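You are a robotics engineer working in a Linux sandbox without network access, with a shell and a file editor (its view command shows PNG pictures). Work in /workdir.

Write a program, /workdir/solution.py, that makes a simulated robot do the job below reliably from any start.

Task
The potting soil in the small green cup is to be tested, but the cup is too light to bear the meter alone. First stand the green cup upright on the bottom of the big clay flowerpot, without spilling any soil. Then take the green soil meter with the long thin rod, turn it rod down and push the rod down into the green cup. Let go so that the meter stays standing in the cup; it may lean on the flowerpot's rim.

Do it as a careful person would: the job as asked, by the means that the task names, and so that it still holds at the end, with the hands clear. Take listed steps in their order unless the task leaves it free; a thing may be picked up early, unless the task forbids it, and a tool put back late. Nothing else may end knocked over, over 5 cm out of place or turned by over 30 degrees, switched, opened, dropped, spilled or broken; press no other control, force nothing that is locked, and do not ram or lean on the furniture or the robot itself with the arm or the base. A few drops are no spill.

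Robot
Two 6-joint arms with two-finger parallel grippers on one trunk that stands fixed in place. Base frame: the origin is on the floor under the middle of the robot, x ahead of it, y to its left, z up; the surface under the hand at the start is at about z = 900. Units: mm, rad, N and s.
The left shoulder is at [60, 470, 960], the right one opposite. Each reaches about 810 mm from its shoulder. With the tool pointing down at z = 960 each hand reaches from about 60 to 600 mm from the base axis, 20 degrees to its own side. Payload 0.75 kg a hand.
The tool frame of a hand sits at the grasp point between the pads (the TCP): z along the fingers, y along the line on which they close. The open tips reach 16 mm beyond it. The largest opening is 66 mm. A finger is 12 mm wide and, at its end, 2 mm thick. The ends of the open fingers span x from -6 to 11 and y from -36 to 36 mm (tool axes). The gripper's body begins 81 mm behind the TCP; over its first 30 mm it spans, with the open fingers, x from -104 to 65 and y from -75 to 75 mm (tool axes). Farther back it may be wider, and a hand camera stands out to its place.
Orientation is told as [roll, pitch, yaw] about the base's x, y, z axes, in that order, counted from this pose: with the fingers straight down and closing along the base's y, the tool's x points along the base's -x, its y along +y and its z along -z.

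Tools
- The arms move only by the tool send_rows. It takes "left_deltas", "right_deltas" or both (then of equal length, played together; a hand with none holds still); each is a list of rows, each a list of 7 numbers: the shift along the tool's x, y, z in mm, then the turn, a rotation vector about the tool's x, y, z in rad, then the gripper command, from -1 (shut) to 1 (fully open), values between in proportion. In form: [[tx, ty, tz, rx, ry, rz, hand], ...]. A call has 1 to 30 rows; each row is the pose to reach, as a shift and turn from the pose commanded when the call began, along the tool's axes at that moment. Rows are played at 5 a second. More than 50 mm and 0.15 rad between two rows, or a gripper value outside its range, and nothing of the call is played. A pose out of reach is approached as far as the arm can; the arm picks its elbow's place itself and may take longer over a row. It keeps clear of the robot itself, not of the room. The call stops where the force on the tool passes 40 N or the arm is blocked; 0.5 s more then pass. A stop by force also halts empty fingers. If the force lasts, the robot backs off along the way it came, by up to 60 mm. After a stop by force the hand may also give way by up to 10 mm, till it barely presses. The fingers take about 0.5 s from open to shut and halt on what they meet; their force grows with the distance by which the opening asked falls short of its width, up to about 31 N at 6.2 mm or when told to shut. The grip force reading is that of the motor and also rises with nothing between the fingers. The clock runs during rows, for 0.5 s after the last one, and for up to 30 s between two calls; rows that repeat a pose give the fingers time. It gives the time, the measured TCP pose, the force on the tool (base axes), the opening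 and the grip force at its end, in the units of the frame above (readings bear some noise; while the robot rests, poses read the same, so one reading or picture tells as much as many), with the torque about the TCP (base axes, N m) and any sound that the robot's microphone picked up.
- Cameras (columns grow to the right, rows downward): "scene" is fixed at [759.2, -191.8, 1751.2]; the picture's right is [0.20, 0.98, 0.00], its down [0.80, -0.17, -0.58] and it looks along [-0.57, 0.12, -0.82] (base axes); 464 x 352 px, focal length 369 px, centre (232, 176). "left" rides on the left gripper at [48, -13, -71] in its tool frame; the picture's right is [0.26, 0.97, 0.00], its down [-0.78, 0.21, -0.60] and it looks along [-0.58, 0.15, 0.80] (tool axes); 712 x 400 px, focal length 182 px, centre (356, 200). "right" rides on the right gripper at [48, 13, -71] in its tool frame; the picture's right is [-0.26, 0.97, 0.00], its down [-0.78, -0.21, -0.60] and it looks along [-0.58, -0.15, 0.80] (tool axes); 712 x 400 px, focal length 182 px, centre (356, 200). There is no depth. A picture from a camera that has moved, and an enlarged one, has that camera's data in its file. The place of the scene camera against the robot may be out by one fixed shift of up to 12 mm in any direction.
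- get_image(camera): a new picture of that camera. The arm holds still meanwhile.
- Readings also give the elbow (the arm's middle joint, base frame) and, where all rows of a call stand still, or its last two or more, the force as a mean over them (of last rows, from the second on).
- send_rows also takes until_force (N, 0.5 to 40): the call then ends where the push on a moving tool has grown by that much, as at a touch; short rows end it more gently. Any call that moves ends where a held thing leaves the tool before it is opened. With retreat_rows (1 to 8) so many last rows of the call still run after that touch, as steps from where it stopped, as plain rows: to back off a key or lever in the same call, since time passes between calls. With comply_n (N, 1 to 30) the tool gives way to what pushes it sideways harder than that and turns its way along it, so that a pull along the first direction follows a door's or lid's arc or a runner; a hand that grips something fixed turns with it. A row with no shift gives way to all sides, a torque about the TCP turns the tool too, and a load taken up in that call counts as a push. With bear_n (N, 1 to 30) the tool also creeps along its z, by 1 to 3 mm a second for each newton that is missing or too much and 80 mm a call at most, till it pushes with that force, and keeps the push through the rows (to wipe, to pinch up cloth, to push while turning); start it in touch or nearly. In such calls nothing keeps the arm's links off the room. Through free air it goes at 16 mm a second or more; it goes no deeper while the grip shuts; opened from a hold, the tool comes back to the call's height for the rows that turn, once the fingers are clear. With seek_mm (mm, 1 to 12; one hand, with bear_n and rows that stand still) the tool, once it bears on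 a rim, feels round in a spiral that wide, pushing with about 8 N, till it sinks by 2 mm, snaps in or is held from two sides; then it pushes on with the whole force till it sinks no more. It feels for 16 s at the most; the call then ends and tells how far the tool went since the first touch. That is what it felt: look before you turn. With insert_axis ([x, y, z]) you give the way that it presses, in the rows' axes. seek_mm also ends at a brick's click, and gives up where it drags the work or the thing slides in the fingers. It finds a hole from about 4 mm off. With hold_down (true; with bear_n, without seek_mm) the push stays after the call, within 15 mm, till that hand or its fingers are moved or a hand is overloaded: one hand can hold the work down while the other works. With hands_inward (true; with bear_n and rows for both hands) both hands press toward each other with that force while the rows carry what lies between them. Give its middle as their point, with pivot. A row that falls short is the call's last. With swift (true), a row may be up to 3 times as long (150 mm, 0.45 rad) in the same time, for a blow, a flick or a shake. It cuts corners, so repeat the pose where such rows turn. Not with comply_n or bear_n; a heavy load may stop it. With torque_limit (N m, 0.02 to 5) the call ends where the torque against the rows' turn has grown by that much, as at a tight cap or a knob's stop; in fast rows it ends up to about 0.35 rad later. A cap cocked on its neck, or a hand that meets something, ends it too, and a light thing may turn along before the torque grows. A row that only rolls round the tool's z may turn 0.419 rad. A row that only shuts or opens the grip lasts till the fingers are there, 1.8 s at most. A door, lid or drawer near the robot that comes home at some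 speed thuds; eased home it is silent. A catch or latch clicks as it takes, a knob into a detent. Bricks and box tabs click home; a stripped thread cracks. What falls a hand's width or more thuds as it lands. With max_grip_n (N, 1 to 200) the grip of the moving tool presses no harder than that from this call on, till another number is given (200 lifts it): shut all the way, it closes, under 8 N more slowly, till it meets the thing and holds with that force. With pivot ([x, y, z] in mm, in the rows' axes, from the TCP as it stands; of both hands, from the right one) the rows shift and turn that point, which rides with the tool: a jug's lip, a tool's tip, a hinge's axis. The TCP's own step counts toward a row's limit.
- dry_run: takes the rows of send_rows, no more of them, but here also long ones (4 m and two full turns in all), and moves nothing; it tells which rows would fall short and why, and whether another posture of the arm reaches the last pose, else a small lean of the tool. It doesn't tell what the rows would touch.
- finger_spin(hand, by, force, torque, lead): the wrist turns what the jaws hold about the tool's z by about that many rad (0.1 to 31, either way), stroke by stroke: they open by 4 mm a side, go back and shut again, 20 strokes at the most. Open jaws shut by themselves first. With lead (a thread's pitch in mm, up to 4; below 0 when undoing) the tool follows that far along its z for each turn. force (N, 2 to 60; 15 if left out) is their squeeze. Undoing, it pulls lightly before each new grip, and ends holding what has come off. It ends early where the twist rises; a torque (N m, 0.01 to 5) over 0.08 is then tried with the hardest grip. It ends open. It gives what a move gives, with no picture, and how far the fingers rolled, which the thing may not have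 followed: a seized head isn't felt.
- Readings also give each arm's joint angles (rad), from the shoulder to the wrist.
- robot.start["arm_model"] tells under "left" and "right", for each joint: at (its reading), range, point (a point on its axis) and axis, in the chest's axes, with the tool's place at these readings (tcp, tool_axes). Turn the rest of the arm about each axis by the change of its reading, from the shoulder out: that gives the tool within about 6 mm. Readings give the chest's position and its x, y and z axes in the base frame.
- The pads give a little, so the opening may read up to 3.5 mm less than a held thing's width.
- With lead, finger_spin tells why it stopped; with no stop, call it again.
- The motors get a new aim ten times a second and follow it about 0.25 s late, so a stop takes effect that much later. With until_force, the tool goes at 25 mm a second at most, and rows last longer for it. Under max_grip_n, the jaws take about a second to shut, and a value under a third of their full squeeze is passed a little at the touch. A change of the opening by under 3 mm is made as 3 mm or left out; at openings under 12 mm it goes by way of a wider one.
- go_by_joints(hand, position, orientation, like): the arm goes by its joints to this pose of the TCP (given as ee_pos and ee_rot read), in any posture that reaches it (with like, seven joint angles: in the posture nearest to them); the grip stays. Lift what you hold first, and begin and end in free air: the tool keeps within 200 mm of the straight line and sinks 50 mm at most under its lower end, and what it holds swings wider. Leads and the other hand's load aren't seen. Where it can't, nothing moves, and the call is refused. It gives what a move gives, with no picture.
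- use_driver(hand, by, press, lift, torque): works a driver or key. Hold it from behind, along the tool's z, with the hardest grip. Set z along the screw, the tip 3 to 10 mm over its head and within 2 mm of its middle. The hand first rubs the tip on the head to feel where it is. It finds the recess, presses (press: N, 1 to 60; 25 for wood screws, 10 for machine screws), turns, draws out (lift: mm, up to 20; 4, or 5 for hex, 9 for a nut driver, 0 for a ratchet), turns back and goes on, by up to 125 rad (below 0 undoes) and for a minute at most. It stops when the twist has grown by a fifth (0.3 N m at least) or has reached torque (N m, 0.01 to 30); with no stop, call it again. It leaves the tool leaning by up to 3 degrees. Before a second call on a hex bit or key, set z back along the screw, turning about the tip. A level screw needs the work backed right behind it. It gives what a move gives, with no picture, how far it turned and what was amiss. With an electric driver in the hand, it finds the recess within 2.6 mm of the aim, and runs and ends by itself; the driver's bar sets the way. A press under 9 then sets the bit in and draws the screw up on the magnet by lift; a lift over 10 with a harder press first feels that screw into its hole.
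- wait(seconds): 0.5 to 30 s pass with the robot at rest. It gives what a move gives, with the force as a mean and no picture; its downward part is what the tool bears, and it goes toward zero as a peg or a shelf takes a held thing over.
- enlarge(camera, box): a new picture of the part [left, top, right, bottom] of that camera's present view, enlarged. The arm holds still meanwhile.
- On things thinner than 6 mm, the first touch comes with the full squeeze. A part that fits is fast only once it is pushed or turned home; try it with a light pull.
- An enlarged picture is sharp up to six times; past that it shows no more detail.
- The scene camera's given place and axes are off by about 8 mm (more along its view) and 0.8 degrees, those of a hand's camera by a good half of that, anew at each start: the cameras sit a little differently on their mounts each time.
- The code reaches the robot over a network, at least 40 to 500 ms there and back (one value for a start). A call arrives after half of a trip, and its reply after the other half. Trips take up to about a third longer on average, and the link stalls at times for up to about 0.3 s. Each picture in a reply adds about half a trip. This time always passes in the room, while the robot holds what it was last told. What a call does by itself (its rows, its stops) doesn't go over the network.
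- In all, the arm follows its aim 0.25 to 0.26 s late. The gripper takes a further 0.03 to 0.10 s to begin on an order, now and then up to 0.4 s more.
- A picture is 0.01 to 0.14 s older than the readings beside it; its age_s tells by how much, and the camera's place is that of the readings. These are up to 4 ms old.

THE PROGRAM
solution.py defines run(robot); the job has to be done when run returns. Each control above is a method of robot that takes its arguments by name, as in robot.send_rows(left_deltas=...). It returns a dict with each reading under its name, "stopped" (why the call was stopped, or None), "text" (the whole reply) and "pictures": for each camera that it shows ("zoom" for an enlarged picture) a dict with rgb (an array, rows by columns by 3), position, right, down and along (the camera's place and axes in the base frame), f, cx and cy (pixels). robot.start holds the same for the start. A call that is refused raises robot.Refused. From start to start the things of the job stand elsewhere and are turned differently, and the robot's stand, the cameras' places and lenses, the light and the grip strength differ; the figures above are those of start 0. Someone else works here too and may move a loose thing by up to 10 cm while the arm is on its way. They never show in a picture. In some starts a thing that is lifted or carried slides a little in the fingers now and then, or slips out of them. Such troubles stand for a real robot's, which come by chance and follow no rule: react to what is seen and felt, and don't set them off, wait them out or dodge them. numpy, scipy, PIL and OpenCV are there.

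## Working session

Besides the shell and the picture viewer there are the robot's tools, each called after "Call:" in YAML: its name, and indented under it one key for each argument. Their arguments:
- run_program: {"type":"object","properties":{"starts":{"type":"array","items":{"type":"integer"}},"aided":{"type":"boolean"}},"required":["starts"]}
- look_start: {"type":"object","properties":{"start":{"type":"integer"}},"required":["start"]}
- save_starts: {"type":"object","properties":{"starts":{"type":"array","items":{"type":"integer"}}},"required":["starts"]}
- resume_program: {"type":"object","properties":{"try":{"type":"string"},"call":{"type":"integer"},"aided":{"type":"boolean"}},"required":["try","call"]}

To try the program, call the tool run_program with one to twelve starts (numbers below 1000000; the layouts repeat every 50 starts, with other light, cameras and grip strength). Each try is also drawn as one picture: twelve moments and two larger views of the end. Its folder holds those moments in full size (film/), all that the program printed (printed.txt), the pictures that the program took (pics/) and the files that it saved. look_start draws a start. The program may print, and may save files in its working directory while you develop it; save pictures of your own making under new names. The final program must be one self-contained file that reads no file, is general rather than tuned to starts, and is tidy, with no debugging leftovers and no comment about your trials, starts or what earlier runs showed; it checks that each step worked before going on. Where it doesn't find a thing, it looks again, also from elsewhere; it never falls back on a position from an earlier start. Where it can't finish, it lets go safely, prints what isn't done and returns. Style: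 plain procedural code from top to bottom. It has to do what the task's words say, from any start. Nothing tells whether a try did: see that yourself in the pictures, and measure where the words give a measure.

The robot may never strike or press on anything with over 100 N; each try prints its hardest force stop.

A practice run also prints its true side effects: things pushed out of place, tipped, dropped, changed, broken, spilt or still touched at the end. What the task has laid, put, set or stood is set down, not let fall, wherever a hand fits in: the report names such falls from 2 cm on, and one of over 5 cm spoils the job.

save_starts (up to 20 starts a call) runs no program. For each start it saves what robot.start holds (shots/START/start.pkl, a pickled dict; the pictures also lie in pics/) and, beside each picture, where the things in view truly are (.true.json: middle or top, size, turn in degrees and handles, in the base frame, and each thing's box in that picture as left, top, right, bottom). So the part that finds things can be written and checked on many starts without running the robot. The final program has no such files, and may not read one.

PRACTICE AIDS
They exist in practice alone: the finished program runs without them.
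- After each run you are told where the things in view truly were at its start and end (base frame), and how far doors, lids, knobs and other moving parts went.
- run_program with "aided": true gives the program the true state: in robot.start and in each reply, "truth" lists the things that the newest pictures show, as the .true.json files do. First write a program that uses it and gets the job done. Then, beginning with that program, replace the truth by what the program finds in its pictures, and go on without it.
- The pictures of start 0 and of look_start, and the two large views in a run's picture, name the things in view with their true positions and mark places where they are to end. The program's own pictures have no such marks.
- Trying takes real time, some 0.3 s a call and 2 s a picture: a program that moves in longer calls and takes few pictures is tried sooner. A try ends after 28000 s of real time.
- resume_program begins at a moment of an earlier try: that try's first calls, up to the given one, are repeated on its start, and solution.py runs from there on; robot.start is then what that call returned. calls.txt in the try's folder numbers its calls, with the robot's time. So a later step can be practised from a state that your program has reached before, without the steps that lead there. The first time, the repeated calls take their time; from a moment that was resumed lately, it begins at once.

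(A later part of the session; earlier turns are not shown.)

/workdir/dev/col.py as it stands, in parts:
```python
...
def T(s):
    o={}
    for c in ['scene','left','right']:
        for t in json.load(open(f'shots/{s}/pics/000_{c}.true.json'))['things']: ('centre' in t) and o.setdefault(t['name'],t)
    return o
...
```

```bash
cd /workdir; cat src/b_see.py
```

```text
# ---------------------------------------------------------------- the estimate

BLOCKS = ("scene", "left", "right", "left camera", "right camera", "pot", "cup", "meter")


def block(name):
    return slice(6 * BLOCKS.index(name), 6 * BLOCKS.index(name) + 6)


def variances(mm, degrees):
    return np.diag(np.r_[np.broadcast_to(mm, 3), np.radians(np.broadcast_to(degrees, 3))] ** 2)


def loosen(w, name, mm, degrees):
    w["cov"][block(name), block(name)] += variances(mm, degrees)


def reset(w, name, pose, mm, degrees):
    w["poses"][name] = pose
    w["cov"][block(name), :] = w["cov"][:, block(name)] = 0
    loosen(w, name, mm, degrees)


def read_pose(w, hand):
    axes = Rotation.from_euler("xyz", w["readings"][hand + "_ee_rot"]).as_matrix() @ TOOL_DOWN
    return pose_of(w["readings"][hand + "_ee_pos"], axes)


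def hand_pose(w, hand, poses=None):
    """Where the hand truly is: its reading plus its estimated error."""
    error, read = (poses or w["poses"])[hand], w["read"][hand]
    return pose_of(read[:3, 3] + error[:3, 3], error[:3, :3] @ read[:3, :3])


def thing_pose(w, name, poses=None):
    """A held thing is kept in the frame of its hand, any other in the base frame."""
    pose, hand = (poses or w["poses"])[name], w["holder"].get(name)
    return hand_pose(w, hand, poses) @ pose if hand else pose


def camera_pose(w, camera, poses=None):
    poses = poses or w["poses"]
    return poses["scene"] if camera == "scene" else hand_pose(w, camera, poses) @ poses[camera + " camera"]


def take_readings(w, reply):
    """Keep the newest readings. A hand's error changes with its posture, so a move makes it less certain."""
    w["readings"].update({key: value for key, value in reply.items() if key.startswith(HANDS)})
    for hand in HANDS:
        read = read_pose(w, hand)
        mm, degrees = apart(w["read"].get(hand, read), read)
        loosen(w, hand, np.sqrt(0.03 * mm + 0.1 * degrees), np.sqrt(0.002 * mm + 0.02 * degrees))
        w["read"][hand] = read
    return reply


def new_world(robot):
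    w = {"robot": robot, "readings": {}, "read": {}, "poses": {}, "cov": np.zeros((6 * len(BLOCKS),) * 2),
         "holder": {}, "seen": set(), "light": {}, "opening": dict.fromkeys(HANDS, FULL_OPENING)}
    take_readings(w, robot.start)
    for camera, picture in robot.start["pictures"].items():
        told = pose_of(picture["position"], np.c_[picture["right"], picture["down"], picture["along"]])
        told[:3, :3] = Rotation.from_matrix(told[:3, :3]).as_matrix()
        w["light"][camera] = table_colour(picture["rgb"])
        if camera == "scene":
            reset(w, "scene", told, 10, 0.7)
        else:
            reset(w, camera, np.eye(4), 5, 2.5)
            reset(w, camera + " camera", inverse(w["read"][camera]) @ told, 5, 0.4)
    for name in PARTS:
        reset(w, name, pose_of(), 1000, 90)
    return w


# ---------------------------------------------------------------- pictures

def chroma(rgb):
    smooth = cv2.GaussianBlur(rgb.astype(np.float32), (0, 0), 0.8) + 4
    return smooth, np.log(smooth[..., 1] / smooth[..., 0]), np.log(smooth[..., 1] / smooth[..., 2])


def table_colour(rgb):
    """Colour cast and brightness of the pale worktop, against which all colours are judged."""
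    smooth, over_red, over_blue = chroma(rgb)
    bright = smooth[..., 1] > 0.65 * np.percentile(smooth[..., 1], 90)
    pale = bright & (smooth.max(2) < 252) & (abs(over_red + 0.07) < 0.15) & (abs(over_blue - 0.18) < 0.18)
    pale = pale if pale.sum() > 500 else bright
    return np.median(over_red[pale]), np.median(over_blue[pale]), np.percentile(smooth[..., 1][bright], 60)


def make_view(w, camera, picture):
    """A picture with its colour masks."""
    smooth, over_red, over_blue = chroma(picture["rgb"])
    red_cast, blue_cast, brightness = w["light"][camera]
    over_red, over_blue = over_red - red_cast, over_blue - blue_cast
    red, green, blue = np.moveaxis(smooth, 2, 0)
    view = {"camera": camera, "rgb": picture["rgb"], "f": picture["f"], "centre": (picture["cx"], picture["cy"]),
            "green": (over_red > 0.05) & (over_blue > 0.08) & (over_red + over_blue / 2 > 0.2) & (green > blue + 6),
            "clay": (over_red < -0.34) & (over_blue > 0.05) & (over_blue < 0.85) & (red > green + 14),
            "pale": (abs(over_red) < 0.11) & (abs(over_blue) < 0.22) & (green > 0.4 * brightness)}
    view["dark"] = (smooth.max(2) < 0.52 * brightness) & ~view["green"] & (over_red > -0.25)
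    around = cv2.morphologyEx(blue, cv2.MORPH_CLOSE, np.ones((15, 15), np.uint8))
    view["rod"] = (blue < 0.75 * around) & (over_red < -0.12)
    return view


def project(view, points):
    """Pixel places of points given in the camera's frame."""
    return view["f"] * points[..., :2] / np.maximum(points[..., 2:], 5.0) + view["centre"]


def sample(image, pixels, outside=0):
    at = np.floor(pixels).astype(int)
    inside = (at >= 0).all(-1) & (at < image.shape[1::-1]).all(-1)
    return np.where(inside, image[at[..., 1] * inside, at[..., 0] * inside], outside)


def edge_points(view, colour, hiding):
    """Sub-pixel border points of a colour and their normals, without those that border on a hiding colour."""
    mask = cv2.morphologyEx(view[colour].astype(np.uint8), cv2.MORPH_OPEN, np.ones((3, 3), np.uint8))
    borders = [b for b in cv2.findContours(mask, cv2.RETR_EXTERNAL, cv2.CHAIN_APPROX_NONE)[0] if len(b) > 20]
    at = np.vstack([b[:, 0] for b in borders] + [np.zeros((0, 2), int)])
    at = at[(at > 3).all(1) & (at < np.array(mask.shape[::-1]) - 4).all(1)]
    if not len(at):
        return np.zeros((0, 2)), np.zeros((0, 2))
    filled = cv2.drawContours(np.zeros(mask.shape, np.float32), borders, -1, 1, -1)
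    down, right = np.gradient(cv2.GaussianBlur(filled, (0, 0), 2.0))
    normals = -np.c_[right[at[:, 1], at[:, 0]], down[at[:, 1], at[:, 0]]]
    normals /= np.linalg.norm(normals, axis=1, keepdims=True) + 1e-9
    steps = np.arange(-2.5, 3.6, 0.5)
    across = (at[:, None] + steps[:, None] * normals[:, None]).astype(np.float32)
    colours = cv2.remap(view["rgb"].astype(np.float32), across[..., 0], across[..., 1], cv2.INTER_LINEAR)
    contrast = colours[:, :1] - colours[:, -1:]
    share = np.clip(((colours - colours[:, -1:]) * contrast).sum(2) / ((contrast ** 2).sum(2) + 1e-6), 0, 1)
    points = at + 0.5 + (steps[0] + 0.5 * (share.sum(1) - 0.5))[:, None] * normals
    keep = np.linalg.norm(contrast[:, 0], axis=1) > 15
    for other in hiding:
        keep &= sample(view[other], points + 4 * normals) == 0
    return points[keep], normals[keep]


def outline_distance(view, parts, points):
    """How far pixels lie outside the outline of some convex parts, and the outline's normal there."""
    distances, normals = [], []
    for part in parts:
        pixels = project(view, part)
        corners = pixels[cv2.convexHull(pixels.astype(np.float32), returnPoints=False)[:, 0]]
        sides = np.roll(corners, -1, 0) - corners
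        outward = sides[:, ::-1] * [1, -1] / (np.linalg.norm(sides, axis=1, keepdims=True) + 1e-9)
        beyond = points @ outward.T - (corners * outward).sum(1)
        distances.append(beyond.max(1))
        normals.append(outward[beyond.argmax(1)])
    nearest, each = np.argmin(distances, 0), np.arange(len(points))
    return np.array(distances)[nearest, each], np.array(normals)[nearest, each]


def fit_outline(w, view, names, parts_at, edges, gate, blur, first=None):
    """One iterated Kalman update of the named blocks, which lays an outline on the edge points near it.

    Nothing is stored: the result holds the new poses and covariance and tells how well they fit.
    """
    points, normals = edges
    prior = np.linalg.inv(w["cov"])
    columns = np.concatenate([np.arange(len(prior))[block(name)] for name in names])
    change = np.zeros(len(prior)) if first is None else first

    def changed(by, which):
        return {**w["poses"], **{name: nudged(w["poses"][name], by[block(name)]) for name in which}}

    for width in np.r_[np.geomspace(gate, 4 * blur, 9), 4 * blur, 4 * blur]:
        gaps, outward = outline_distance(view, parts_at(changed(change, names)), points)
        near = np.flatnonzero((abs(gaps) < width) & ((outward * normals).sum(1) > 0.7))
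        if len(near) < 15:
            return None
        near = near[::1 + len(near) // 250]
        slopes = np.zeros((len(near), len(prior)))
        for column in columns:
            step = np.eye(len(prior))[column] * (0.05 if column % 6 < 3 else 3e-4)
            moved = outline_distance(view, parts_at(changed(change + step, names)), points[near])[0]
            slopes[:, column] = (moved - gaps[near]) / step[column]
        noise = max(blur, width / 8) ** 2 * max(1, len(near) / 25)
        weighted = slopes.T / (noise * (1 + (3 * gaps[near] / width) ** 2))
        information = prior + weighted @ slopes
        change = change - np.linalg.solve(information, weighted @ gaps[near] + prior @ change)
    poses = changed(change, BLOCKS)
    gaps, outward = outline_distance(view, parts_at(poses), points)
    facing = (outward * normals).sum(1) > 0.7
    hits = np.sum(facing & (abs(gaps) < 2.5 * blur))
    return {"poses": poses, "cov": np.linalg.inv(information), "surprise": change @ prior @ change, "hits": hits,
            "agreement": hits / max(1, np.sum(facing & (abs(gaps) < 14 * blur)))}


def calibrate_camera(w, view):
    """Find where a hand's camera truly sits, from the outline of the open fingers."""
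    mount = view["camera"] + " camera"
    fingers = finger_ends(w["readings"][view["camera"] + "_grip_width"])
    points, normals = edge_points(view, "dark", [])
    tips = project(view, carry(inverse(w["poses"][mount]), [finger[:4].mean(0) for finger in fingers]))
    near = np.linalg.norm(points[:, None] - tips, axis=2).min(1) < 0.45 * np.linalg.norm(tips[0] - tips[1])
    fit = fit_outline(w, view, [mount], lambda poses: [carry(inverse(poses[mount]), f) for f in fingers],
                      (points[near], normals[near]), 30, 0.4)
    if fit is None or fit["hits"] < 120 or fit["agreement"] < 0.7:
        return False
    w.update(poses=fit["poses"], cov=fit["cov"])
    return True


def hiding_colours(name):
    return ["dark", "green" if name == "pot" else "clay"]


def search(w, view, name):
    """The place on the worktop where the thing would best explain the picture, or None."""
    to_camera = inverse(camera_pose(w, view["camera"]))
    wanted = view[COLOUR[name]].copy()
    if name == "meter" and "cup" in w["seen"]:
        wanted &= cv2.dilate(silhouette(w, view, "cup").astype(np.uint8), np.ones((7, 7))) == 0
    worth = np.where(wanted, 1.0, np.where(np.any([view[c] for c in hiding_colours(name)], 0), 0.0, -0.6))
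    places = grid(np.arange(*WORK_AREA[0], 6), np.arange(*WORK_AREA[1], 6), [TABLE_Z + REST_HEIGHT[name]])
    nearby = cv2.dilate(wanted.astype(np.uint8), np.ones((31, 31)))
    places = places[sample(nearby, project(view, carry(to_camera, places + FILLING[name].mean(0)))) > 0]
    rod = cv2.GaussianBlur(cv2.dilate(view["rod"].astype(np.float32), np.ones((5, 5))), (0, 0), 1.5)
    best, best_score = None, 0.0
    for yaw in range(0, 360, 4) if name == "meter" else [0]:
        axes = turn(UP, yaw)
        inner = carry(to_camera, places[:, None] + FILLING[name] @ axes.T)
        score = (sample(worth, project(view, inner)) / np.maximum(inner[..., 2], 30) ** 2).mean(1)
        if name == "meter":
            score *= 0.2 + sample(rod, project(view, carry(to_camera, places[:, None] + ROD @ axes.T))).mean(1)
        if len(score) and score.max() > best_score:
            best, best_score = pose_of(places[score.argmax()], axes), score.max()
    return best


def silhouette(w, view, name, poses=None):
    seen_from = inverse(camera_pose(w, view["camera"], poses)) @ thing_pose(w, name, poses)
    mask = np.zeros(view["rgb"].shape[:2], np.uint8)
    for part in PARTS[name]:
        pixels = np.clip(project(view, carry(seen_from, part)) - 0.5, -9000, 9000)
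        cv2.fillConvexPoly(mask, cv2.convexHull(np.round(pixels).astype(np.int32)), 1)
    return mask > 0


def fit_thing(w, view, name, gate):
    """Fit a thing near where it is expected. The fit, or None if the picture doesn't bear it out."""
    camera, holder = view["camera"], w["holder"].get(name)
    names = {name, camera} | ({holder} if holder else set())
    hiding = hiding_colours(name)

    def parts_at(poses):
        seen_from = inverse(camera_pose(w, camera, poses)) @ thing_pose(w, name, poses)
        return [carry(seen_from, part) for part in PARTS[name]]

    scale = view["f"] / max(parts_at(w["poses"])[0][:, 2].mean(), 40)
    edges = edge_points(view, COLOUR[name], hiding[1:] if camera == "scene" else hiding)
    fit = fit_outline(w, view, names, parts_at, edges, max(gate * scale, 4), max(0.4, 0.35 * scale))
    if fit is None:
        return None
    shape = silhouette(w, view, name, fit["poses"])
    fit["cover"] = np.sum(shape & view[COLOUR[name]]) / max(1, np.sum(shape & ~view[hiding[0]] & ~view[hiding[1]]))
    good = fit["hits"] > max(30, 50 * scale) and fit["agreement"] > 0.6 and fit["cover"] > 0.55
    return fit if good else None


def track(w, view, name, gate=20):
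    """Update the estimate if the thing shows about where it is expected."""
    fit = fit_thing(w, view, name, gate) if name in w["seen"] else None
    if fit is None or fit["surprise"] > 25:
        return False
    w.update(poses=fit["poses"], cov=fit["cov"])
    return True


def locate(w, view, name):
    """Update the estimate of a thing on the worktop, which may have been moved since it was last seen."""
    if track(w, view, name):
        return True
    place = search(w, view, name)
    if place is None:
        return False
    trial = {**w, "poses": dict(w["poses"]), "cov": w["cov"].copy(), "holder": {**w["holder"], name: None}}
    reset(trial, name, place, (30, 30, 0.3), (0.1, 0.1, 15))
    fit = fit_thing(trial, view, name, 14)
    if fit is None or fit["surprise"] > 25:
        return False
    w.update(poses=fit["poses"], cov=fit["cov"], holder=trial["holder"], seen=w["seen"] | {name})
    return True
```

```bash
cd /workdir; cat src/c_move.py src/d_plan0.py
```

```text
# ---------------------------------------------------------------- looking

def hand_view(w, hand):
    return make_view(w, hand, w["robot"].get_image(camera=hand)["pictures"][hand])


def scene_view(w, around=None, radius=170):
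    """The whole picture of the scene camera, or an enlarged part around a point."""
    if around is not None:
        whole = w["robot"].start["pictures"]["scene"]
        size = np.array(whole["rgb"].shape[1::-1])
        point = carry(inverse(w["poses"]["scene"]), around)
        half = size * min(0.5, radius * whole["f"] / max(point[2], 100) / size[1])
        middle = np.clip(whole["f"] * point[:2] / max(point[2], 100) + (whole["cx"], whole["cy"]), half, size - half)
        if half[0] < 0.45 * size[0]:
            box = [int(round(v)) for v in (*(middle - half), *(middle + half))]
            return make_view(w, "scene", w["robot"].enlarge(camera="scene", box=box)["pictures"]["zoom"])
    return make_view(w, "scene", w["robot"].get_image(camera="scene")["pictures"]["scene"])


# ---------------------------------------------------------------- the arms

LINK_TO_TOOL = np.array([[0.0, 0, 1], [0, 1, 0], [-1, 0, 0]])


def arm_of(w, hand):
    """The shoulder's place and the lengths of upper arm, forearm and hand."""
    if hand + " arm" not in w:
        start = w["robot"].start
        model = start["arm_model"][hand]
        chain = np.array([model["point"][1], model["point"][3], model["point"][5], model["tcp"]])
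        w[hand + " arm"] = (chain[0] + start["chest position"], *np.linalg.norm(np.diff(chain, axis=0), axis=1))
    return w[hand + " arm"]


def joints_of(w, hand, pose):
    """Elbow-up joint angles in degrees: swing, upper arm's rise, elbow's bend and the wrist's roll, bend, roll.
    Also how many mm the arm is short of being stretched out."""
    shoulder, upper, fore, tool = arm_of(w, hand)
    wrist = pose[:3, 3] - tool * pose[:3, 2] - shoulder
    span = np.linalg.norm(wrist)
    bend = np.arccos(np.clip((span ** 2 - upper ** 2 - fore ** 2) / (2 * upper * fore), -1, 1))
    rise = np.arcsin(wrist[2] / span) + np.arctan2(fore * np.sin(bend), upper + fore * np.cos(bend))
    swing = bearing(wrist)
    m = (turn(UP, swing) @ turn((0, 1, 0), np.degrees(bend - rise))).T @ pose[:3, :3] @ LINK_TO_TOOL.T
    wrist_angles = np.arctan2(m[1, 0], -m[2, 0]), np.arccos(np.clip(m[0, 0], -1, 1)), np.arctan2(m[0, 1], m[0, 2])
    return np.r_[swing, np.degrees([rise, bend, *wrist_angles])], upper + fore - span


def pose_at(w, hand, joints):
    shoulder, upper, fore, tool = arm_of(w, hand)
    along, across = (1, 0, 0), (0, 1, 0)
    upper_axes = turn(UP, joints[0]) @ turn(across, -joints[1])
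    fore_axes = upper_axes @ turn(across, joints[2])
    axes = fore_axes @ turn(along, joints[3]) @ turn(across, joints[4]) @ turn(along, joints[5])
    return pose_of(shoulder + upper * upper_axes[:, 0] + fore * fore_axes[:, 0] + tool * axes[:, 0],
                   axes @ LINK_TO_TOOL)


def as_read(w, hand, pose):
    """What the readings will be when the hand truly has this pose."""
    error = w["poses"][hand]
    return pose_of(pose[:3, 3] - error[:3, 3], error[:3, :3].T @ pose[:3, :3])


def slack(w, hand, pose):
    """How far the pose is from the nearest limit of the arm, in mm or degrees; below 0 it is out of reach."""
    (swing, rise, bend, roll, wrist, twist), stretch = joints_of(w, hand, as_read(w, hand, pose))
    return min(stretch - 4, 100 - abs(swing), rise - 11, 140 - bend, 172 - abs(roll), wrist - 12, 123 - wrist,
               172 - abs(twist))


def play(w, hand, waypoints, speed=100, **options):
    """Move through true poses, starting and ending gently. Returns why the move was stopped, or None."""
    path = [w["read"][hand]] + [as_read(w, hand, pose) for pose in waypoints]
    legs = [difference(a, b) for a, b in zip(path, path[1:])]
    rows_needed = [max(np.linalg.norm(leg[:3]) * 5 / speed, np.linalg.norm(leg[3:]) / min(0.1, speed / 900), 1e-6)
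                   for leg in legs]
    marks = np.r_[0, np.cumsum(rows_needed)]
    count = int(np.ceil(marks[-1])) + (2 if marks[-1] > 2 else 0)
    pace = np.minimum(3, np.minimum(np.arange(1, count + 1), np.arange(count, 0, -1)))
    targets = []
    for mark in marks[-1] * np.cumsum(pace) / pace.sum():
        k = min(np.searchsorted(marks, mark, side="right") - 1, len(legs) - 1)
        targets.append(nudged(path[k], legs[k] * (mark - marks[k]) / rows_needed[k]))
    origin, grip = path[0], 2 * w["opening"][hand] / FULL_OPENING - 1
    for chunk in np.array_split(np.array(targets), 1 + (count - 1) // 30):
        rows = [[*difference(np.eye(4), inverse(origin) @ target).tolist(), grip] for target in chunk]
        stopped = take_readings(w, w["robot"].send_rows(**{hand + "_deltas": rows}, **options))["stopped"]
        if stopped:
            return stopped
        origin = chunk[-1]
    return None


def settle(w, hand, pose, within=1.5):
    """The soft joints come to rest off their aim: in free air, correct until the hand is there."""
    for _ in range(5):
        mm, degrees = apart(hand_pose(w, hand), pose)
        if mm < within and degrees < within:
            break
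        if mm > 25 or play(w, hand, [pose]):
            return False
    return apart(hand_pose(w, hand), pose)[0] < within + 4


def set_fingers(w, hand, opening):
    w["opening"][hand] = opening
    rows = [[0, 0, 0, 0, 0, 0, 2 * opening / FULL_OPENING - 1]] * 3
    take_readings(w, w["robot"].send_rows(**{hand + "_deltas": rows}))
    return w["readings"][hand + "_grip_width"]


# ---------------------------------------------------------------- clearance

def along_edges(corners, step=7.0):
    """Points along the closed polygons of stacked cross-sections and along the edges that join them."""
    corners = np.array(corners, float)
    starts = np.vstack([*corners, *corners[:-1]])
    ends = np.vstack([*np.roll(corners, 1, 1), *corners[1:]])
    return np.vstack([np.linspace(a, b, 2 + int(np.linalg.norm(b - a) / step))[:-1] for a, b in zip(starts, ends)])


def slab(sections):
    """The edges of a body given by cross-sections (x from, x to, y from, y to, z)."""
    return along_edges([[(x0, y0, z), (x1, y0, z), (x1, y1, z), (x0, y1, z)] for x0, x1, y0, y1, z in sections])


FINGER = slab([(-2, 9, 0, 2, 16), (-18, 19, 4, 21, -30), (-28, 29, 7, 26, -52), (-20, 21, 7, 27, -62),
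               (-20, 21, 7, 27, -75)])
HAND_BODY = np.vstack([slab([(-22, 22, -77, 77, -75), (-30, 30, -77, 77, -104)]),
                       slab([(42, 65, -24, 24, -71), (20, 65, -24, 24, -95)]),
                       slab([(-108, -62, -25, 25, -98), (-118, -35, -25, 25, -145)]),
                       slab([(-42, 25, -32, 32, -88), (-35, 35, -35, 35, -235)])])
SURFACE = {"cup": rings([(r, z) for r, z in np.linspace((CUP_FOOT, 0), (CUP_RIM, CUP_HEIGHT), 9)], 20),
           "meter": np.vstack([slab([(-40, 40, -22, 22, -11), (-40, 40, -22, 22, 11)]), ROD])}


def hand_points(opening):
    finger = FINGER + [0, opening / 2, 0]
    return np.vstack([finger, finger * [1, -1, 1], HAND_BODY])


def room_to_wall(points, foot, height, inside, outside):
    """Distance of points from the wall of an upright round vessel; below 0 within the wall."""
    radius, z = np.hypot(points[..., 0] - foot[0], points[..., 1] - foot[1]), points[..., 2] - foot[2]
    sideways = np.maximum(np.interp(z, *inside) - radius, radius - np.interp(z, *outside))
    return np.where(z > height, np.hypot(np.maximum(sideways, 0), z - height), sideways)


def room_to_pot(w, points):
    return room_to_wall(points, w["poses"]["pot"][:3, 3], POT_HEIGHT, POT_INSIDE, POT_OUTSIDE).min(-1)


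def cup_grasp(azimuth, side, pitch, depth=6.0, lean=3.0):
    """The hand's pose in the cup's frame when it pinches the wall at this azimuth."""
    outward = heading(azimuth)
    axes = np.c_[np.cross(UP, side * outward), side * outward, -UP]
    axes = turn(np.cross(UP, outward), lean) @ axes @ turn((0, 1, 0), pitch)
    return pose_of(outward * (CUP_RIM - 1.5) + UP * (CUP_HEIGHT - depth) - 4 * axes[:, 0], axes)
```

```bash
cd /workdir; cat dev/dbg.py dev/exp1.py dev/ov.py dev/col.py dev/show.py dev/tsee.py
```

```text
# ======== development hooks
import pickle
np.set_printoptions(precision=1,suppress=True,linewidth=200)
LOG=[]
NM={'pot':'clay plant pot','cup':'soil cup','meter':'soil moisture meter'}
TR={}
class Spy:
    def __init__(s,r): s.r=r; s.start=r.start; s.Refused=r.Refused; s.n=0; s.t=0; s.eat(r.start)
    def eat(s,rep):
        for t in rep.get('truth') or []:
            if 'centre' in t: TR[t['name']]=t
        s.t=rep.get('time',s.t)
    def __getattr__(s,k):
        def f(**kw):
            rep=getattr(s.r,k)(**kw); s.n+=1; s.eat(rep)
            if rep.get('stopped'): print(f'   [{s.n}] STOPPED',rep['stopped'])
            for key in rep:
                if 'sound' in key or 'heard' in key or 'short' in key: print(f'   [{s.n}]',key,rep[key])
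            return rep
        return f
def snapshot(w): return {k:(dict(v) if isinstance(v,dict) else set(v) if isinstance(v,set) else v) for k,v in w.items() if k!='robot'}
_mv=make_view
def make_view(w,camera,picture):
    v=_mv(w,camera,picture); v['n']=w['robot'].n
    LOG.append(dict(n=w['robot'].n,camera=camera,pic={k:picture[k] for k in('f','cx','cy')},jpg=cv2.imencode('.png',picture['rgb'])[1],before=snapshot(w),truth=dict(TR)))
    return v
def say(w,name):
    p=thing_pose(w,name); t=TR.get(NM[name]); c=carry(p,{'pot':[0,0,70],'cup':[0,0,42.5],'meter':[70,0,0]}[name])
    tilt=angle_between(p[:3,2],UP) if name!='meter' else angle_between(p[:3,0],-UP)
    o=f'{name} {c} tilt {tilt:.1f}'
    if t and 'truth' in w['robot'].start: o+=f" true {t['centre']} t{t.get('tilt')}"
    if w['holder'].get(name): o+=f" inhand {w['poses'][name][:3,3]} ax {np.degrees(w['poses'][name][:3,0 if name=='meter' else 2])}"
    return o
def hook(fn):
    def f(w,view,name,*a,**k):
        ok=fn(w,view,name,*a,**k); c=view['camera']
        e='' if c=='scene' else f" err {w['poses'][c][:3,3]} {np.degrees(rotation_vector(w['poses'][c][:3,:3]))}"
        if w['robot'].__class__ is Spy and (ok or fn.__name__!='track' or not HUSH[0]):
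            print(f"   [{view.get('n')}] {c} {fn.__name__} {'ok ' if ok else 'NO '}"+(say(w,name)+e if ok else name))
        if LOG: LOG[-1]['after']=snapshot(w)
        return ok
    return f
HUSH=[0]
track=hook(track); locate=hook(locate)
_run=run
def run(robot):
    try: _run(Spy(robot))
    finally: pickle.dump(LOG,open('log.pkl','wb'))

def cup_grasp(azimuth, side, pitch=0, lean=4, depth=2):
    out = heading(azimuth)
    axes = np.c_[np.cross(side*out,-UP), side*out, -UP]
    axes = turn(np.cross(UP,out), lean) @ axes @ turn((0,1,0),pitch)
    return pose_of(out*(CUP_RIM-1.5)+UP*(CUP_HEIGHT-depth)-3*axes[:,0], axes)
def st(w,h,tag): print(tag,hand_pose(w,h)[:3,3],'F',w['readings'][h+'_contact_force'],'w',w['readings'][h+'_grip_width'],w['readings'][h+'_grasp_force'],'q',joints_of(w,h,w['read'][h])[0],np.degrees(w['readings'][h+'_joint angles']))
def run(robot):
    w=new_world(robot); V={c:make_view(w,c,p) for c,p in robot.start['pictures'].items()}
    for h in HANDS: print(calibrate_camera(w,V[h]))
    for n in PARTS: locate(w,V['scene'],n)
    for h in HANDS:
        for n in PARTS: track(w,V[h],n)
    play(w,'right',[shifted(hand_pose(w,'right'),[0,0,40]),pose_of([300,-470,1160],TOOL_DOWN)],200)
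    h='left'; sh=arm_of(w,h)[0]
    def g(): 
        c=w['poses']['cup'][:3,3]; return shifted(cup_grasp(bearing(sh-c),1),c)
    play(w,h,[shifted(g(),[0,0,110])]); v=hand_view(w,h); locate(w,v,'pot'); locate(w,v,'cup')
    w['opening'][h]=30
    play(w,h,[shifted(g(),[0,0,40])]); settle(w,h,shifted(g(),[0,0,40])); v=hand_view(w,h); locate(w,v,'cup')
    play(w,h,[g()],50); st(w,h,'down'); settle(w,h,g()); print(g()[:3,3]); v=hand_view(w,h); locate(w,v,'cup')
    set_fingers(w,h,0); st(w,h,'shut')
    reset(w,'cup',inverse(hand_pose(w,h))@w['poses']['cup'],4,5); w['holder']['cup']=h
    track(w,hand_view(w,h),'cup')
    p=hand_pose(w,h); play(w,h,[shifted(p,[0,0,30])],50); loosen(w,'cup',3,3); track(w,hand_view(w,h),'cup'); track(w,scene_view(w,p[:3,3],100),'cup'); st(w,h,'lift')
    play(w,h,[shifted(p,[0,0,160])]); loosen(w,'cup',3,3); v=hand_view(w,h); track(w,v,'cup'); track(w,v,'pot')
    def tgt(z):
        c=w['poses']['pot'][:3,3]; u=heading(bearing(sh-c)); G=w['poses']['cup']; cur=thing_pose(w,'cup')
        hp=hand_pose(w,h); rot=turn(UP,bearing(u)-bearing(hp[:3,3]-cur[:3,3]))@turn(np.cross(cur[:3,2],UP),angle_between(cur[:3,2],UP))
        return pose_of(c-6*u+[0,0,z],rot@cur[:3,:3])@inverse(G)
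    play(w,h,[tgt(155)]); settle(w,h,tgt(155)); loosen(w,'cup',2,2); v=hand_view(w,h); track(w,v,'cup'); track(w,v,'pot'); st(w,h,'over')
    v=scene_view(w,w['poses']['pot'][:3,3]+[0,0,130],150); track(w,v,'pot'); track(w,v,'cup')
    play(w,h,[tgt(60)],60); settle(w,h,tgt(60)); loosen(w,'cup',2,2); v=hand_view(w,h); track(w,v,'cup'); track(w,v,'pot'); st(w,h,'in')
    for z in(30,20,14,11,8,5,2,-1):
        play(w,h,[tgt(z)],30); st(w,h,f'z{z} {tgt(z)[:3,3]}')
        if z<15: loosen(w,'cup',1,1); v=hand_view(w,h); track(w,v,'cup'); track(w,v,'pot')
    scene_view(w,w['poses']['pot'][:3,3]+[0,0,130],110)
    set_fingers(w,h,10); st(w,h,'open')
    p=thing_pose(w,'cup'); w['holder']['cup']=None; reset(w,'cup',p,4,4)
    play(w,h,[shifted(hand_pose(w,h),[0,0,100])],60); v=hand_view(w,h); track(w,v,'pot'); track(w,v,'cup')
import sys,pickle,os; sys.path.insert(0,'dev')
exec(open('src/a_head.py').read()+open('src/b_see.py').read())
from show import mont
def view_of(l):
    pic=dict(l['pic'],rgb=cv2.imdecode(l['jpg'],1)); return make_view(l['before'],l['camera'],pic)
def overlay(l,key='after'):
    v=view_of(l); w=l.get(key,l['before']); im=(255*(v['rgb'][:,:,::-1]/255.)**.7).astype('u1').copy()
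    for n,col in(('pot',(255,255,0)),('cup',(0,255,255)),('meter',(255,0,255))):
        if n not in w['seen']: continue
        T=inverse(camera_pose(w,l['camera']))@thing_pose(w,n)
        for p in PARTS[n]+([ROD] if n=='meter' else []):
            q=carry(T,p)
            if q[:,2].min()<5: continue
            cv2.polylines(im,[np.round(cv2.convexHull(np.clip(project(v,q)-.5,-5000,5000).astype('f4'))*16).astype('i4')],True,col,1,cv2.LINE_AA,4)
    cv2.putText(im,f"{l['n']} {l['camera']}",(5,18),0,.6,(0,0,255),2)
    return im
def load(run):
    import glob
    return pickle.load(open(glob.glob(f'runs/{run}*')[0]+'/log.pkl','rb'))
if __name__=='__main__':
    L=load(sys.argv[1]); print([(l['n'],l['camera'][0]) for l in L])
    ims=[overlay(l) for n in sys.argv[3:] for l in L if str(l['n'])==n or str(l['n'])+l['camera'][0]==n]
    if ims: mont(ims,int(sys.argv[2]),'dev/m.png')
import sys,pickle,json; sys.path.insert(0,'dev')
from vis0 import *
np.set_printoptions(precision=2,suppress=True,linewidth=200)
def T(s):
    o={}
    for c in ['scene','left','right']:
        for t in json.load(open(f'shots/{s}/pics/000_{c}.true.json'))['things']: ('centre' in t) and o.setdefault(t['name'],t)
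    return o
if __name__=='__main__':
  for s in range(0,40,2):
    d=pickle.load(open(f'shots/{s}/start.pkl','rb')); p=d['pictures']['scene']
    th={t['name']:t for t in json.load(open(f'shots/{s}/pics/000_scene.true.json'))['things'] if 'box' in t}
    im=cv2.GaussianBlur(p['rgb'].astype('f4'),(0,0),.7)+4
    gr=np.log(im[...,1]/im[...,0]); gb=np.log(im[...,1]/im[...,2])
    o=f'{s}'
    b=th['soil cup']['box']; sl=np.s_[max(b[1]-8,0):b[3]+8,max(b[0]-8,0):b[2]+8]
    br=im[sl][...,1]>np.percentile(im[sl][...,1],70)
    t=np.median(gr[sl][br]),np.median(gb[sl][br]); o+=f' table {t[0]:.2f} {t[1]:.2f} {np.median(im[sl][br],0)}'
    for n,sg in [('soil cup',1),('soil moisture meter',1),('clay plant pot',-1),('orange half',-1)]:
        if n not in th or 'box' not in th[n]: continue
        b=th[n]['box']; sl=np.s_[b[1]:b[3],b[0]:b[2]]
        m=ndimage.binary_erosion(sg*(gr[sl]-t[0])>(0.1 if sg>0 else .25),iterations=2)
        if m.sum()>3: o+=f' |{n[:6]} gr {np.percentile(gr[sl][m],[3,50,97])} gb {np.percentile(gb[sl][m],[3,50,97])}'
    print(o)
import pickle,sys,cv2,numpy as np
def mont(ims,n,out):
    h=max(i.shape[0] for i in ims); w=max(i.shape[1] for i in ims)
    ims=[np.pad(i,((0,h-i.shape[0]),(0,w-i.shape[1]),(0,0))) for i in ims]
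    while len(ims)%n: ims.append(ims[0]*0)
    cv2.imwrite(out,np.vstack([np.hstack(ims[i:i+n]) for i in range(0,len(ims),n)]))
if __name__=='__main__':
    L=pickle.load(open(sys.argv[1]+'/log.pkl','rb'))
    print([(i,l['tag']) for i,l in enumerate(L)])
    ims=[]
    for i in sys.argv[4:]:
        im=L[int(i)]['pic']['rgb'][:,:,::-1]
        im=(255*(im/255.)**float(sys.argv[3])).astype(np.uint8).copy()
        cv2.putText(im,i+' '+L[int(i)]['tag'],(5,20),0,0.6,(0,255,255),2); ims.append(im)
    mont(ims,int(sys.argv[2]),'dev/m.png')
import sys,pickle,json,time,types; sys.path.insert(0,'dev')
exec(open('src/a_head.py').read()+open('src/b_see.py').read())
from col import T
np.set_printoptions(precision=1,suppress=True,linewidth=200)
NM={'pot':'clay plant pot','cup':'soil cup','meter':'soil moisture meter'}
X=pickle.load(open('dev/mount.pkl','rb'))
def tpose(t,n):
    y=t['yaw']; c=np.array(t['centre'])
    return c[:2]-(70*heading(y)[:2] if n=='meter' else 0),y
for s in (map(int,sys.argv[1:]) if len(sys.argv)>1 else range(40)):
    d=pickle.load(open(f'shots/{s}/start.pkl','rb')); t=T(s); t0=time.time()
    w=new_world(types.SimpleNamespace(start=d)); V={c:make_view(w,c,p) for c,p in d['pictures'].items()}
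    o=f'{s} '
    for h in HANDS:
        m0=w['poses'][h+' camera']; ok=calibrate_camera(w,V[h]); o+=f"{h[0]}:{int(ok)} {np.linalg.norm(difference(m0,w['poses'][h+' camera'])[:3]-X[s+40*(h=='right')][:3]):.1f} "
    for c in('scene','left','right'):
        o+=' '+c[0]+':'+''.join(n[0] if (locate if c=='scene' else track)(w,V[c],n) else '-' for n in PARTS)
    for n in PARTS:
        p,y=tpose(t[NM[n]],n); o+=f" {w['poses'][n][:2,3]-p}"
    o+=f" yaw {(bearing(w['poses']['meter'][:3,0])-y+180)%360-180:.1f} errL {np.degrees(rotation_vector(w['poses']['left'][:3,:3]))} {w['poses']['left'][:3,3]} {time.time()-t0:.1f}s"
    print(' '.join(o.split()))
```

```bash
cd /workdir; python3 dev/ov.py 006 2; ls runs/006*/ ; nproc; free -g; python3 dev/study.py | head -45
```

```text
[(0, 's'), (0, 'r'), (0, 'l'), (3, 'l'), (6, 'l'), (9, 'l'), (11, 'l'), (13, 'l'), (14, 's'), (16, 'l'), (23, 'l'), (24, 's'), (27, 'l'), (31, 'l'), (33, 'l'), (35, 'l'), (37, 'l'), (39, 'l'), (41, 'l'), (42, 's'), (45, 'l')]
calls.txt
film
film.png
log.pkl
pics
printed.txt
solution.py
2
               total        used        free      shared  buff/cache   available
Mem:               3           0           3           0           0           3
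Swap:              0           0           0
0 0 {(0, 0): (594, 350), (0, 2): (590, 350), (0, 4): (588, 350), 'best': 10.9, (5, 0): (601, 330), (5, 2): (577, 290), (5, 4): (564, 270)}
0 10 {(0, 0): (602, 60), 'best': 8.5, (5, 0): (598, 110), (5, 2): (579, 130), (5, 4): (564, 140)}
0 20 {'best': 4.7, (5, 0): (589, 140), (5, 2): (560, 160), (5, 4): (533, 180)}
0 30 {'best': 2.5, (5, 0): (571, 160), (5, 2): (507, 200)}
0 -10 {(0, 0): (604, 320), (0, 2): (598, 330), 'best': 10.5, (5, 0): (605, 270), (5, 2): (590, 250), (5, 4): (572, 230)}
0 -20 {(0, 0): (625, 310), 'best': 7.0, (5, 0): (612, 240), (5, 2): (585, 220), (5, 4): (557, 200)}
0 -30 {'best': 1.4, (5, 0): (556, 190)}
6 0 {(0, 0): (593, 350), (0, 2): (590, 10), 'best': 10.2, (5, 0): (590, 310), (5, 2): (571, 280), (5, 4): (557, 250)}
6 10 {(0, 0): (605, 50), 'best': 7.0, (5, 0): (592, 110), (5, 2): (570, 140), (5, 4): (550, 160)}
6 20 {'best': 4.5, (5, 0): (591, 140), (5, 2): (560, 160), (5, 4): (524, 190)}
6 30 {'best': 2.4, (5, 0): (554, 170), (5, 2): (497, 210)}
6 -10 {(0, 0): (602, 320), (0, 2): (600, 320), 'best': 8.5, (5, 0): (603, 270), (5, 2): (584, 250), (5, 4): (564, 220)}
6 -20 {'best': 5.1, (5, 0): (602, 230), (5, 2): (550, 190), (5, 4): (511, 100)}
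6 -30 {'best': 0}
[(640, 594, 15), (601, 572, 7), (588, 544, 38), (587, 579, 6), (581, 607, 39), (571, 558, 25), (568, 529, 11), (559, 542, 31), (543, 560, 17), (543, 560, 14), (543, 560, 4), (539, 566, 27), (538, 552, 30), (532, 629, 10), (532, 629, 5), (516, 574, 20), (510, 632, 16), (509, 578, 8), (504, 577, 24), (502, 604, 37), (502, 604, 34), (502, 604, 33), (502, 604, 18), (502, 604, 0), (497, 559, 12), (495, 793, 22), (495, 672, 35), (495, 672, 26), (486, 664, 32), (484, 615, 28), (482, 664, 9), (481, 686, 23), (475, 717, 29), (473, 621, 1), (462, 648, 3), (462, 648, 2), (447, 624, 36), (439, 655, 21), (419, 669, 13), (414, 688, 19)]
```

View /workdir/start0/pics/000_scene.png

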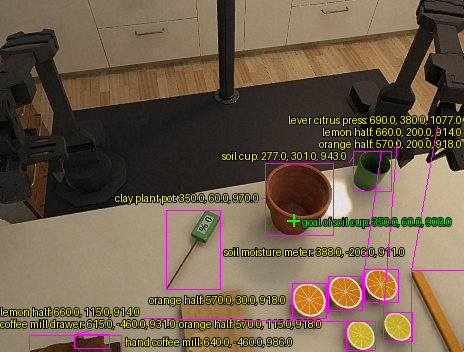

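```bash
cd /workdir; python3 dev/ov.py 006 2 11 23 27 41 45 42 >/dev/null; python3 - <<'E'
import json,pickle,sys
sys.path.insert(0,'dev')
import numpy as np
from col import T
from collections import defaultdict
D=defaultdict(list)
for s in range(40):
    for n,t in T(s).items(): D[n].append((t['centre'],t.get('size'),t.get('yaw')))
for n,l in D.items():
    c=np.array([x[0] for x in l]); print(n,len(l),c.min(0),c.max(0),l[0][1],sorted(set(round(x[2] or 0) for x in l))[:6])
h=np.array([np.array(T(s)['soil moisture meter']['centre'][:2])-70*np.array([np.cos(np.radians(T(s)['soil moisture meter']['yaw'])),np.sin(np.radians(T(s)['soil moisture meter']['yaw']))]) for s in range(40)]); print(h.min(0),h.max(0))
E
```

```text
soil cup 40 [277. 161. 943.] [466. 398. 943.] [80.0, 76.0, 85.0] [-173, -165, -162, -161, -157, -146]
soil moisture meter 40 [ 316. -333.  911.] [496. -45. 911.] [220.0, 44.0, 22.0] [-176, -175, -172, -168, -166, -155]
clay plant pot 40 [301. -30. 970.] [478. 204. 970.] [155.0, 155.0, 140.0] [-179, -176, -171, -144, -90, -87]
orange half 39 [570. -20. 918.] [620. 250. 918.] [74.0, 74.0, 37.0] [-90]
coffee mill crank 15 [ 640. -518. 1109.] [ 690. -468. 1109.] None [0]
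lemon half 30 [660. 100. 914.] [710. 250. 914.] [58.0, 58.0, 29.0] [-90]
coffee mill drawer 15 [ 615. -460.  931.] [ 665. -410.  931.] None [0]
lever citrus press 14 [ 690.  330. 1077.] [ 740.  430. 1077.] [170.0, 280.0, 355.0] [-90]
hand coffee mill 15 [ 640. -460.  986.] [ 690. -410.  986.] [150.0, 150.0, 172.0] [-90]
vacuum jar lid 10 [ 616.  591. 1011.] [ 666.  691. 1011.] None [0]
washed lettuce heart 10 [ 618. -639.  921.] [ 668. -589.  921.] [70.0, 67.0, 45.0] [-90]
vacuum storage jar 5 [626. 640. 951.] [676. 690. 951.] [120.0, 132.0, 102.0] [-90]
vacuum release key 5 [ 605.  600. 1017.] [ 655.  650. 1017.] None [0]
baking unit top drawer 4 [426. 380. 708.] [477. 430. 708.] None [0]
juice glass 2 [770. 200. 948.] [770. 250. 948.] [72.0, 68.0, 95.0] [-90]
vacuum pump knob 4 [ 620.  640. 1077.] [ 670.  690. 1077.] None [0]
nut cracker ram 13 [ 700. -230. 1035.] [ 700. -130. 1035.] None [0]
lever nut cracker 12 [ 650. -230.  985.] [ 650. -130.  985.] [140.0, 280.0, 170.0] [-90]
nut cracker lever 8 [ 694. -210. 1152.] [ 694. -160. 1152.] None [0]
citrus press ram 10 [ 700.  330. 1191.] [ 750.  430. 1191.] None [0]
sponge 12 [ 500. -750.  916.] [ 550. -700.  916.] None [0]
[ 250.29 -272.  ] [499.16 -12.81]
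```

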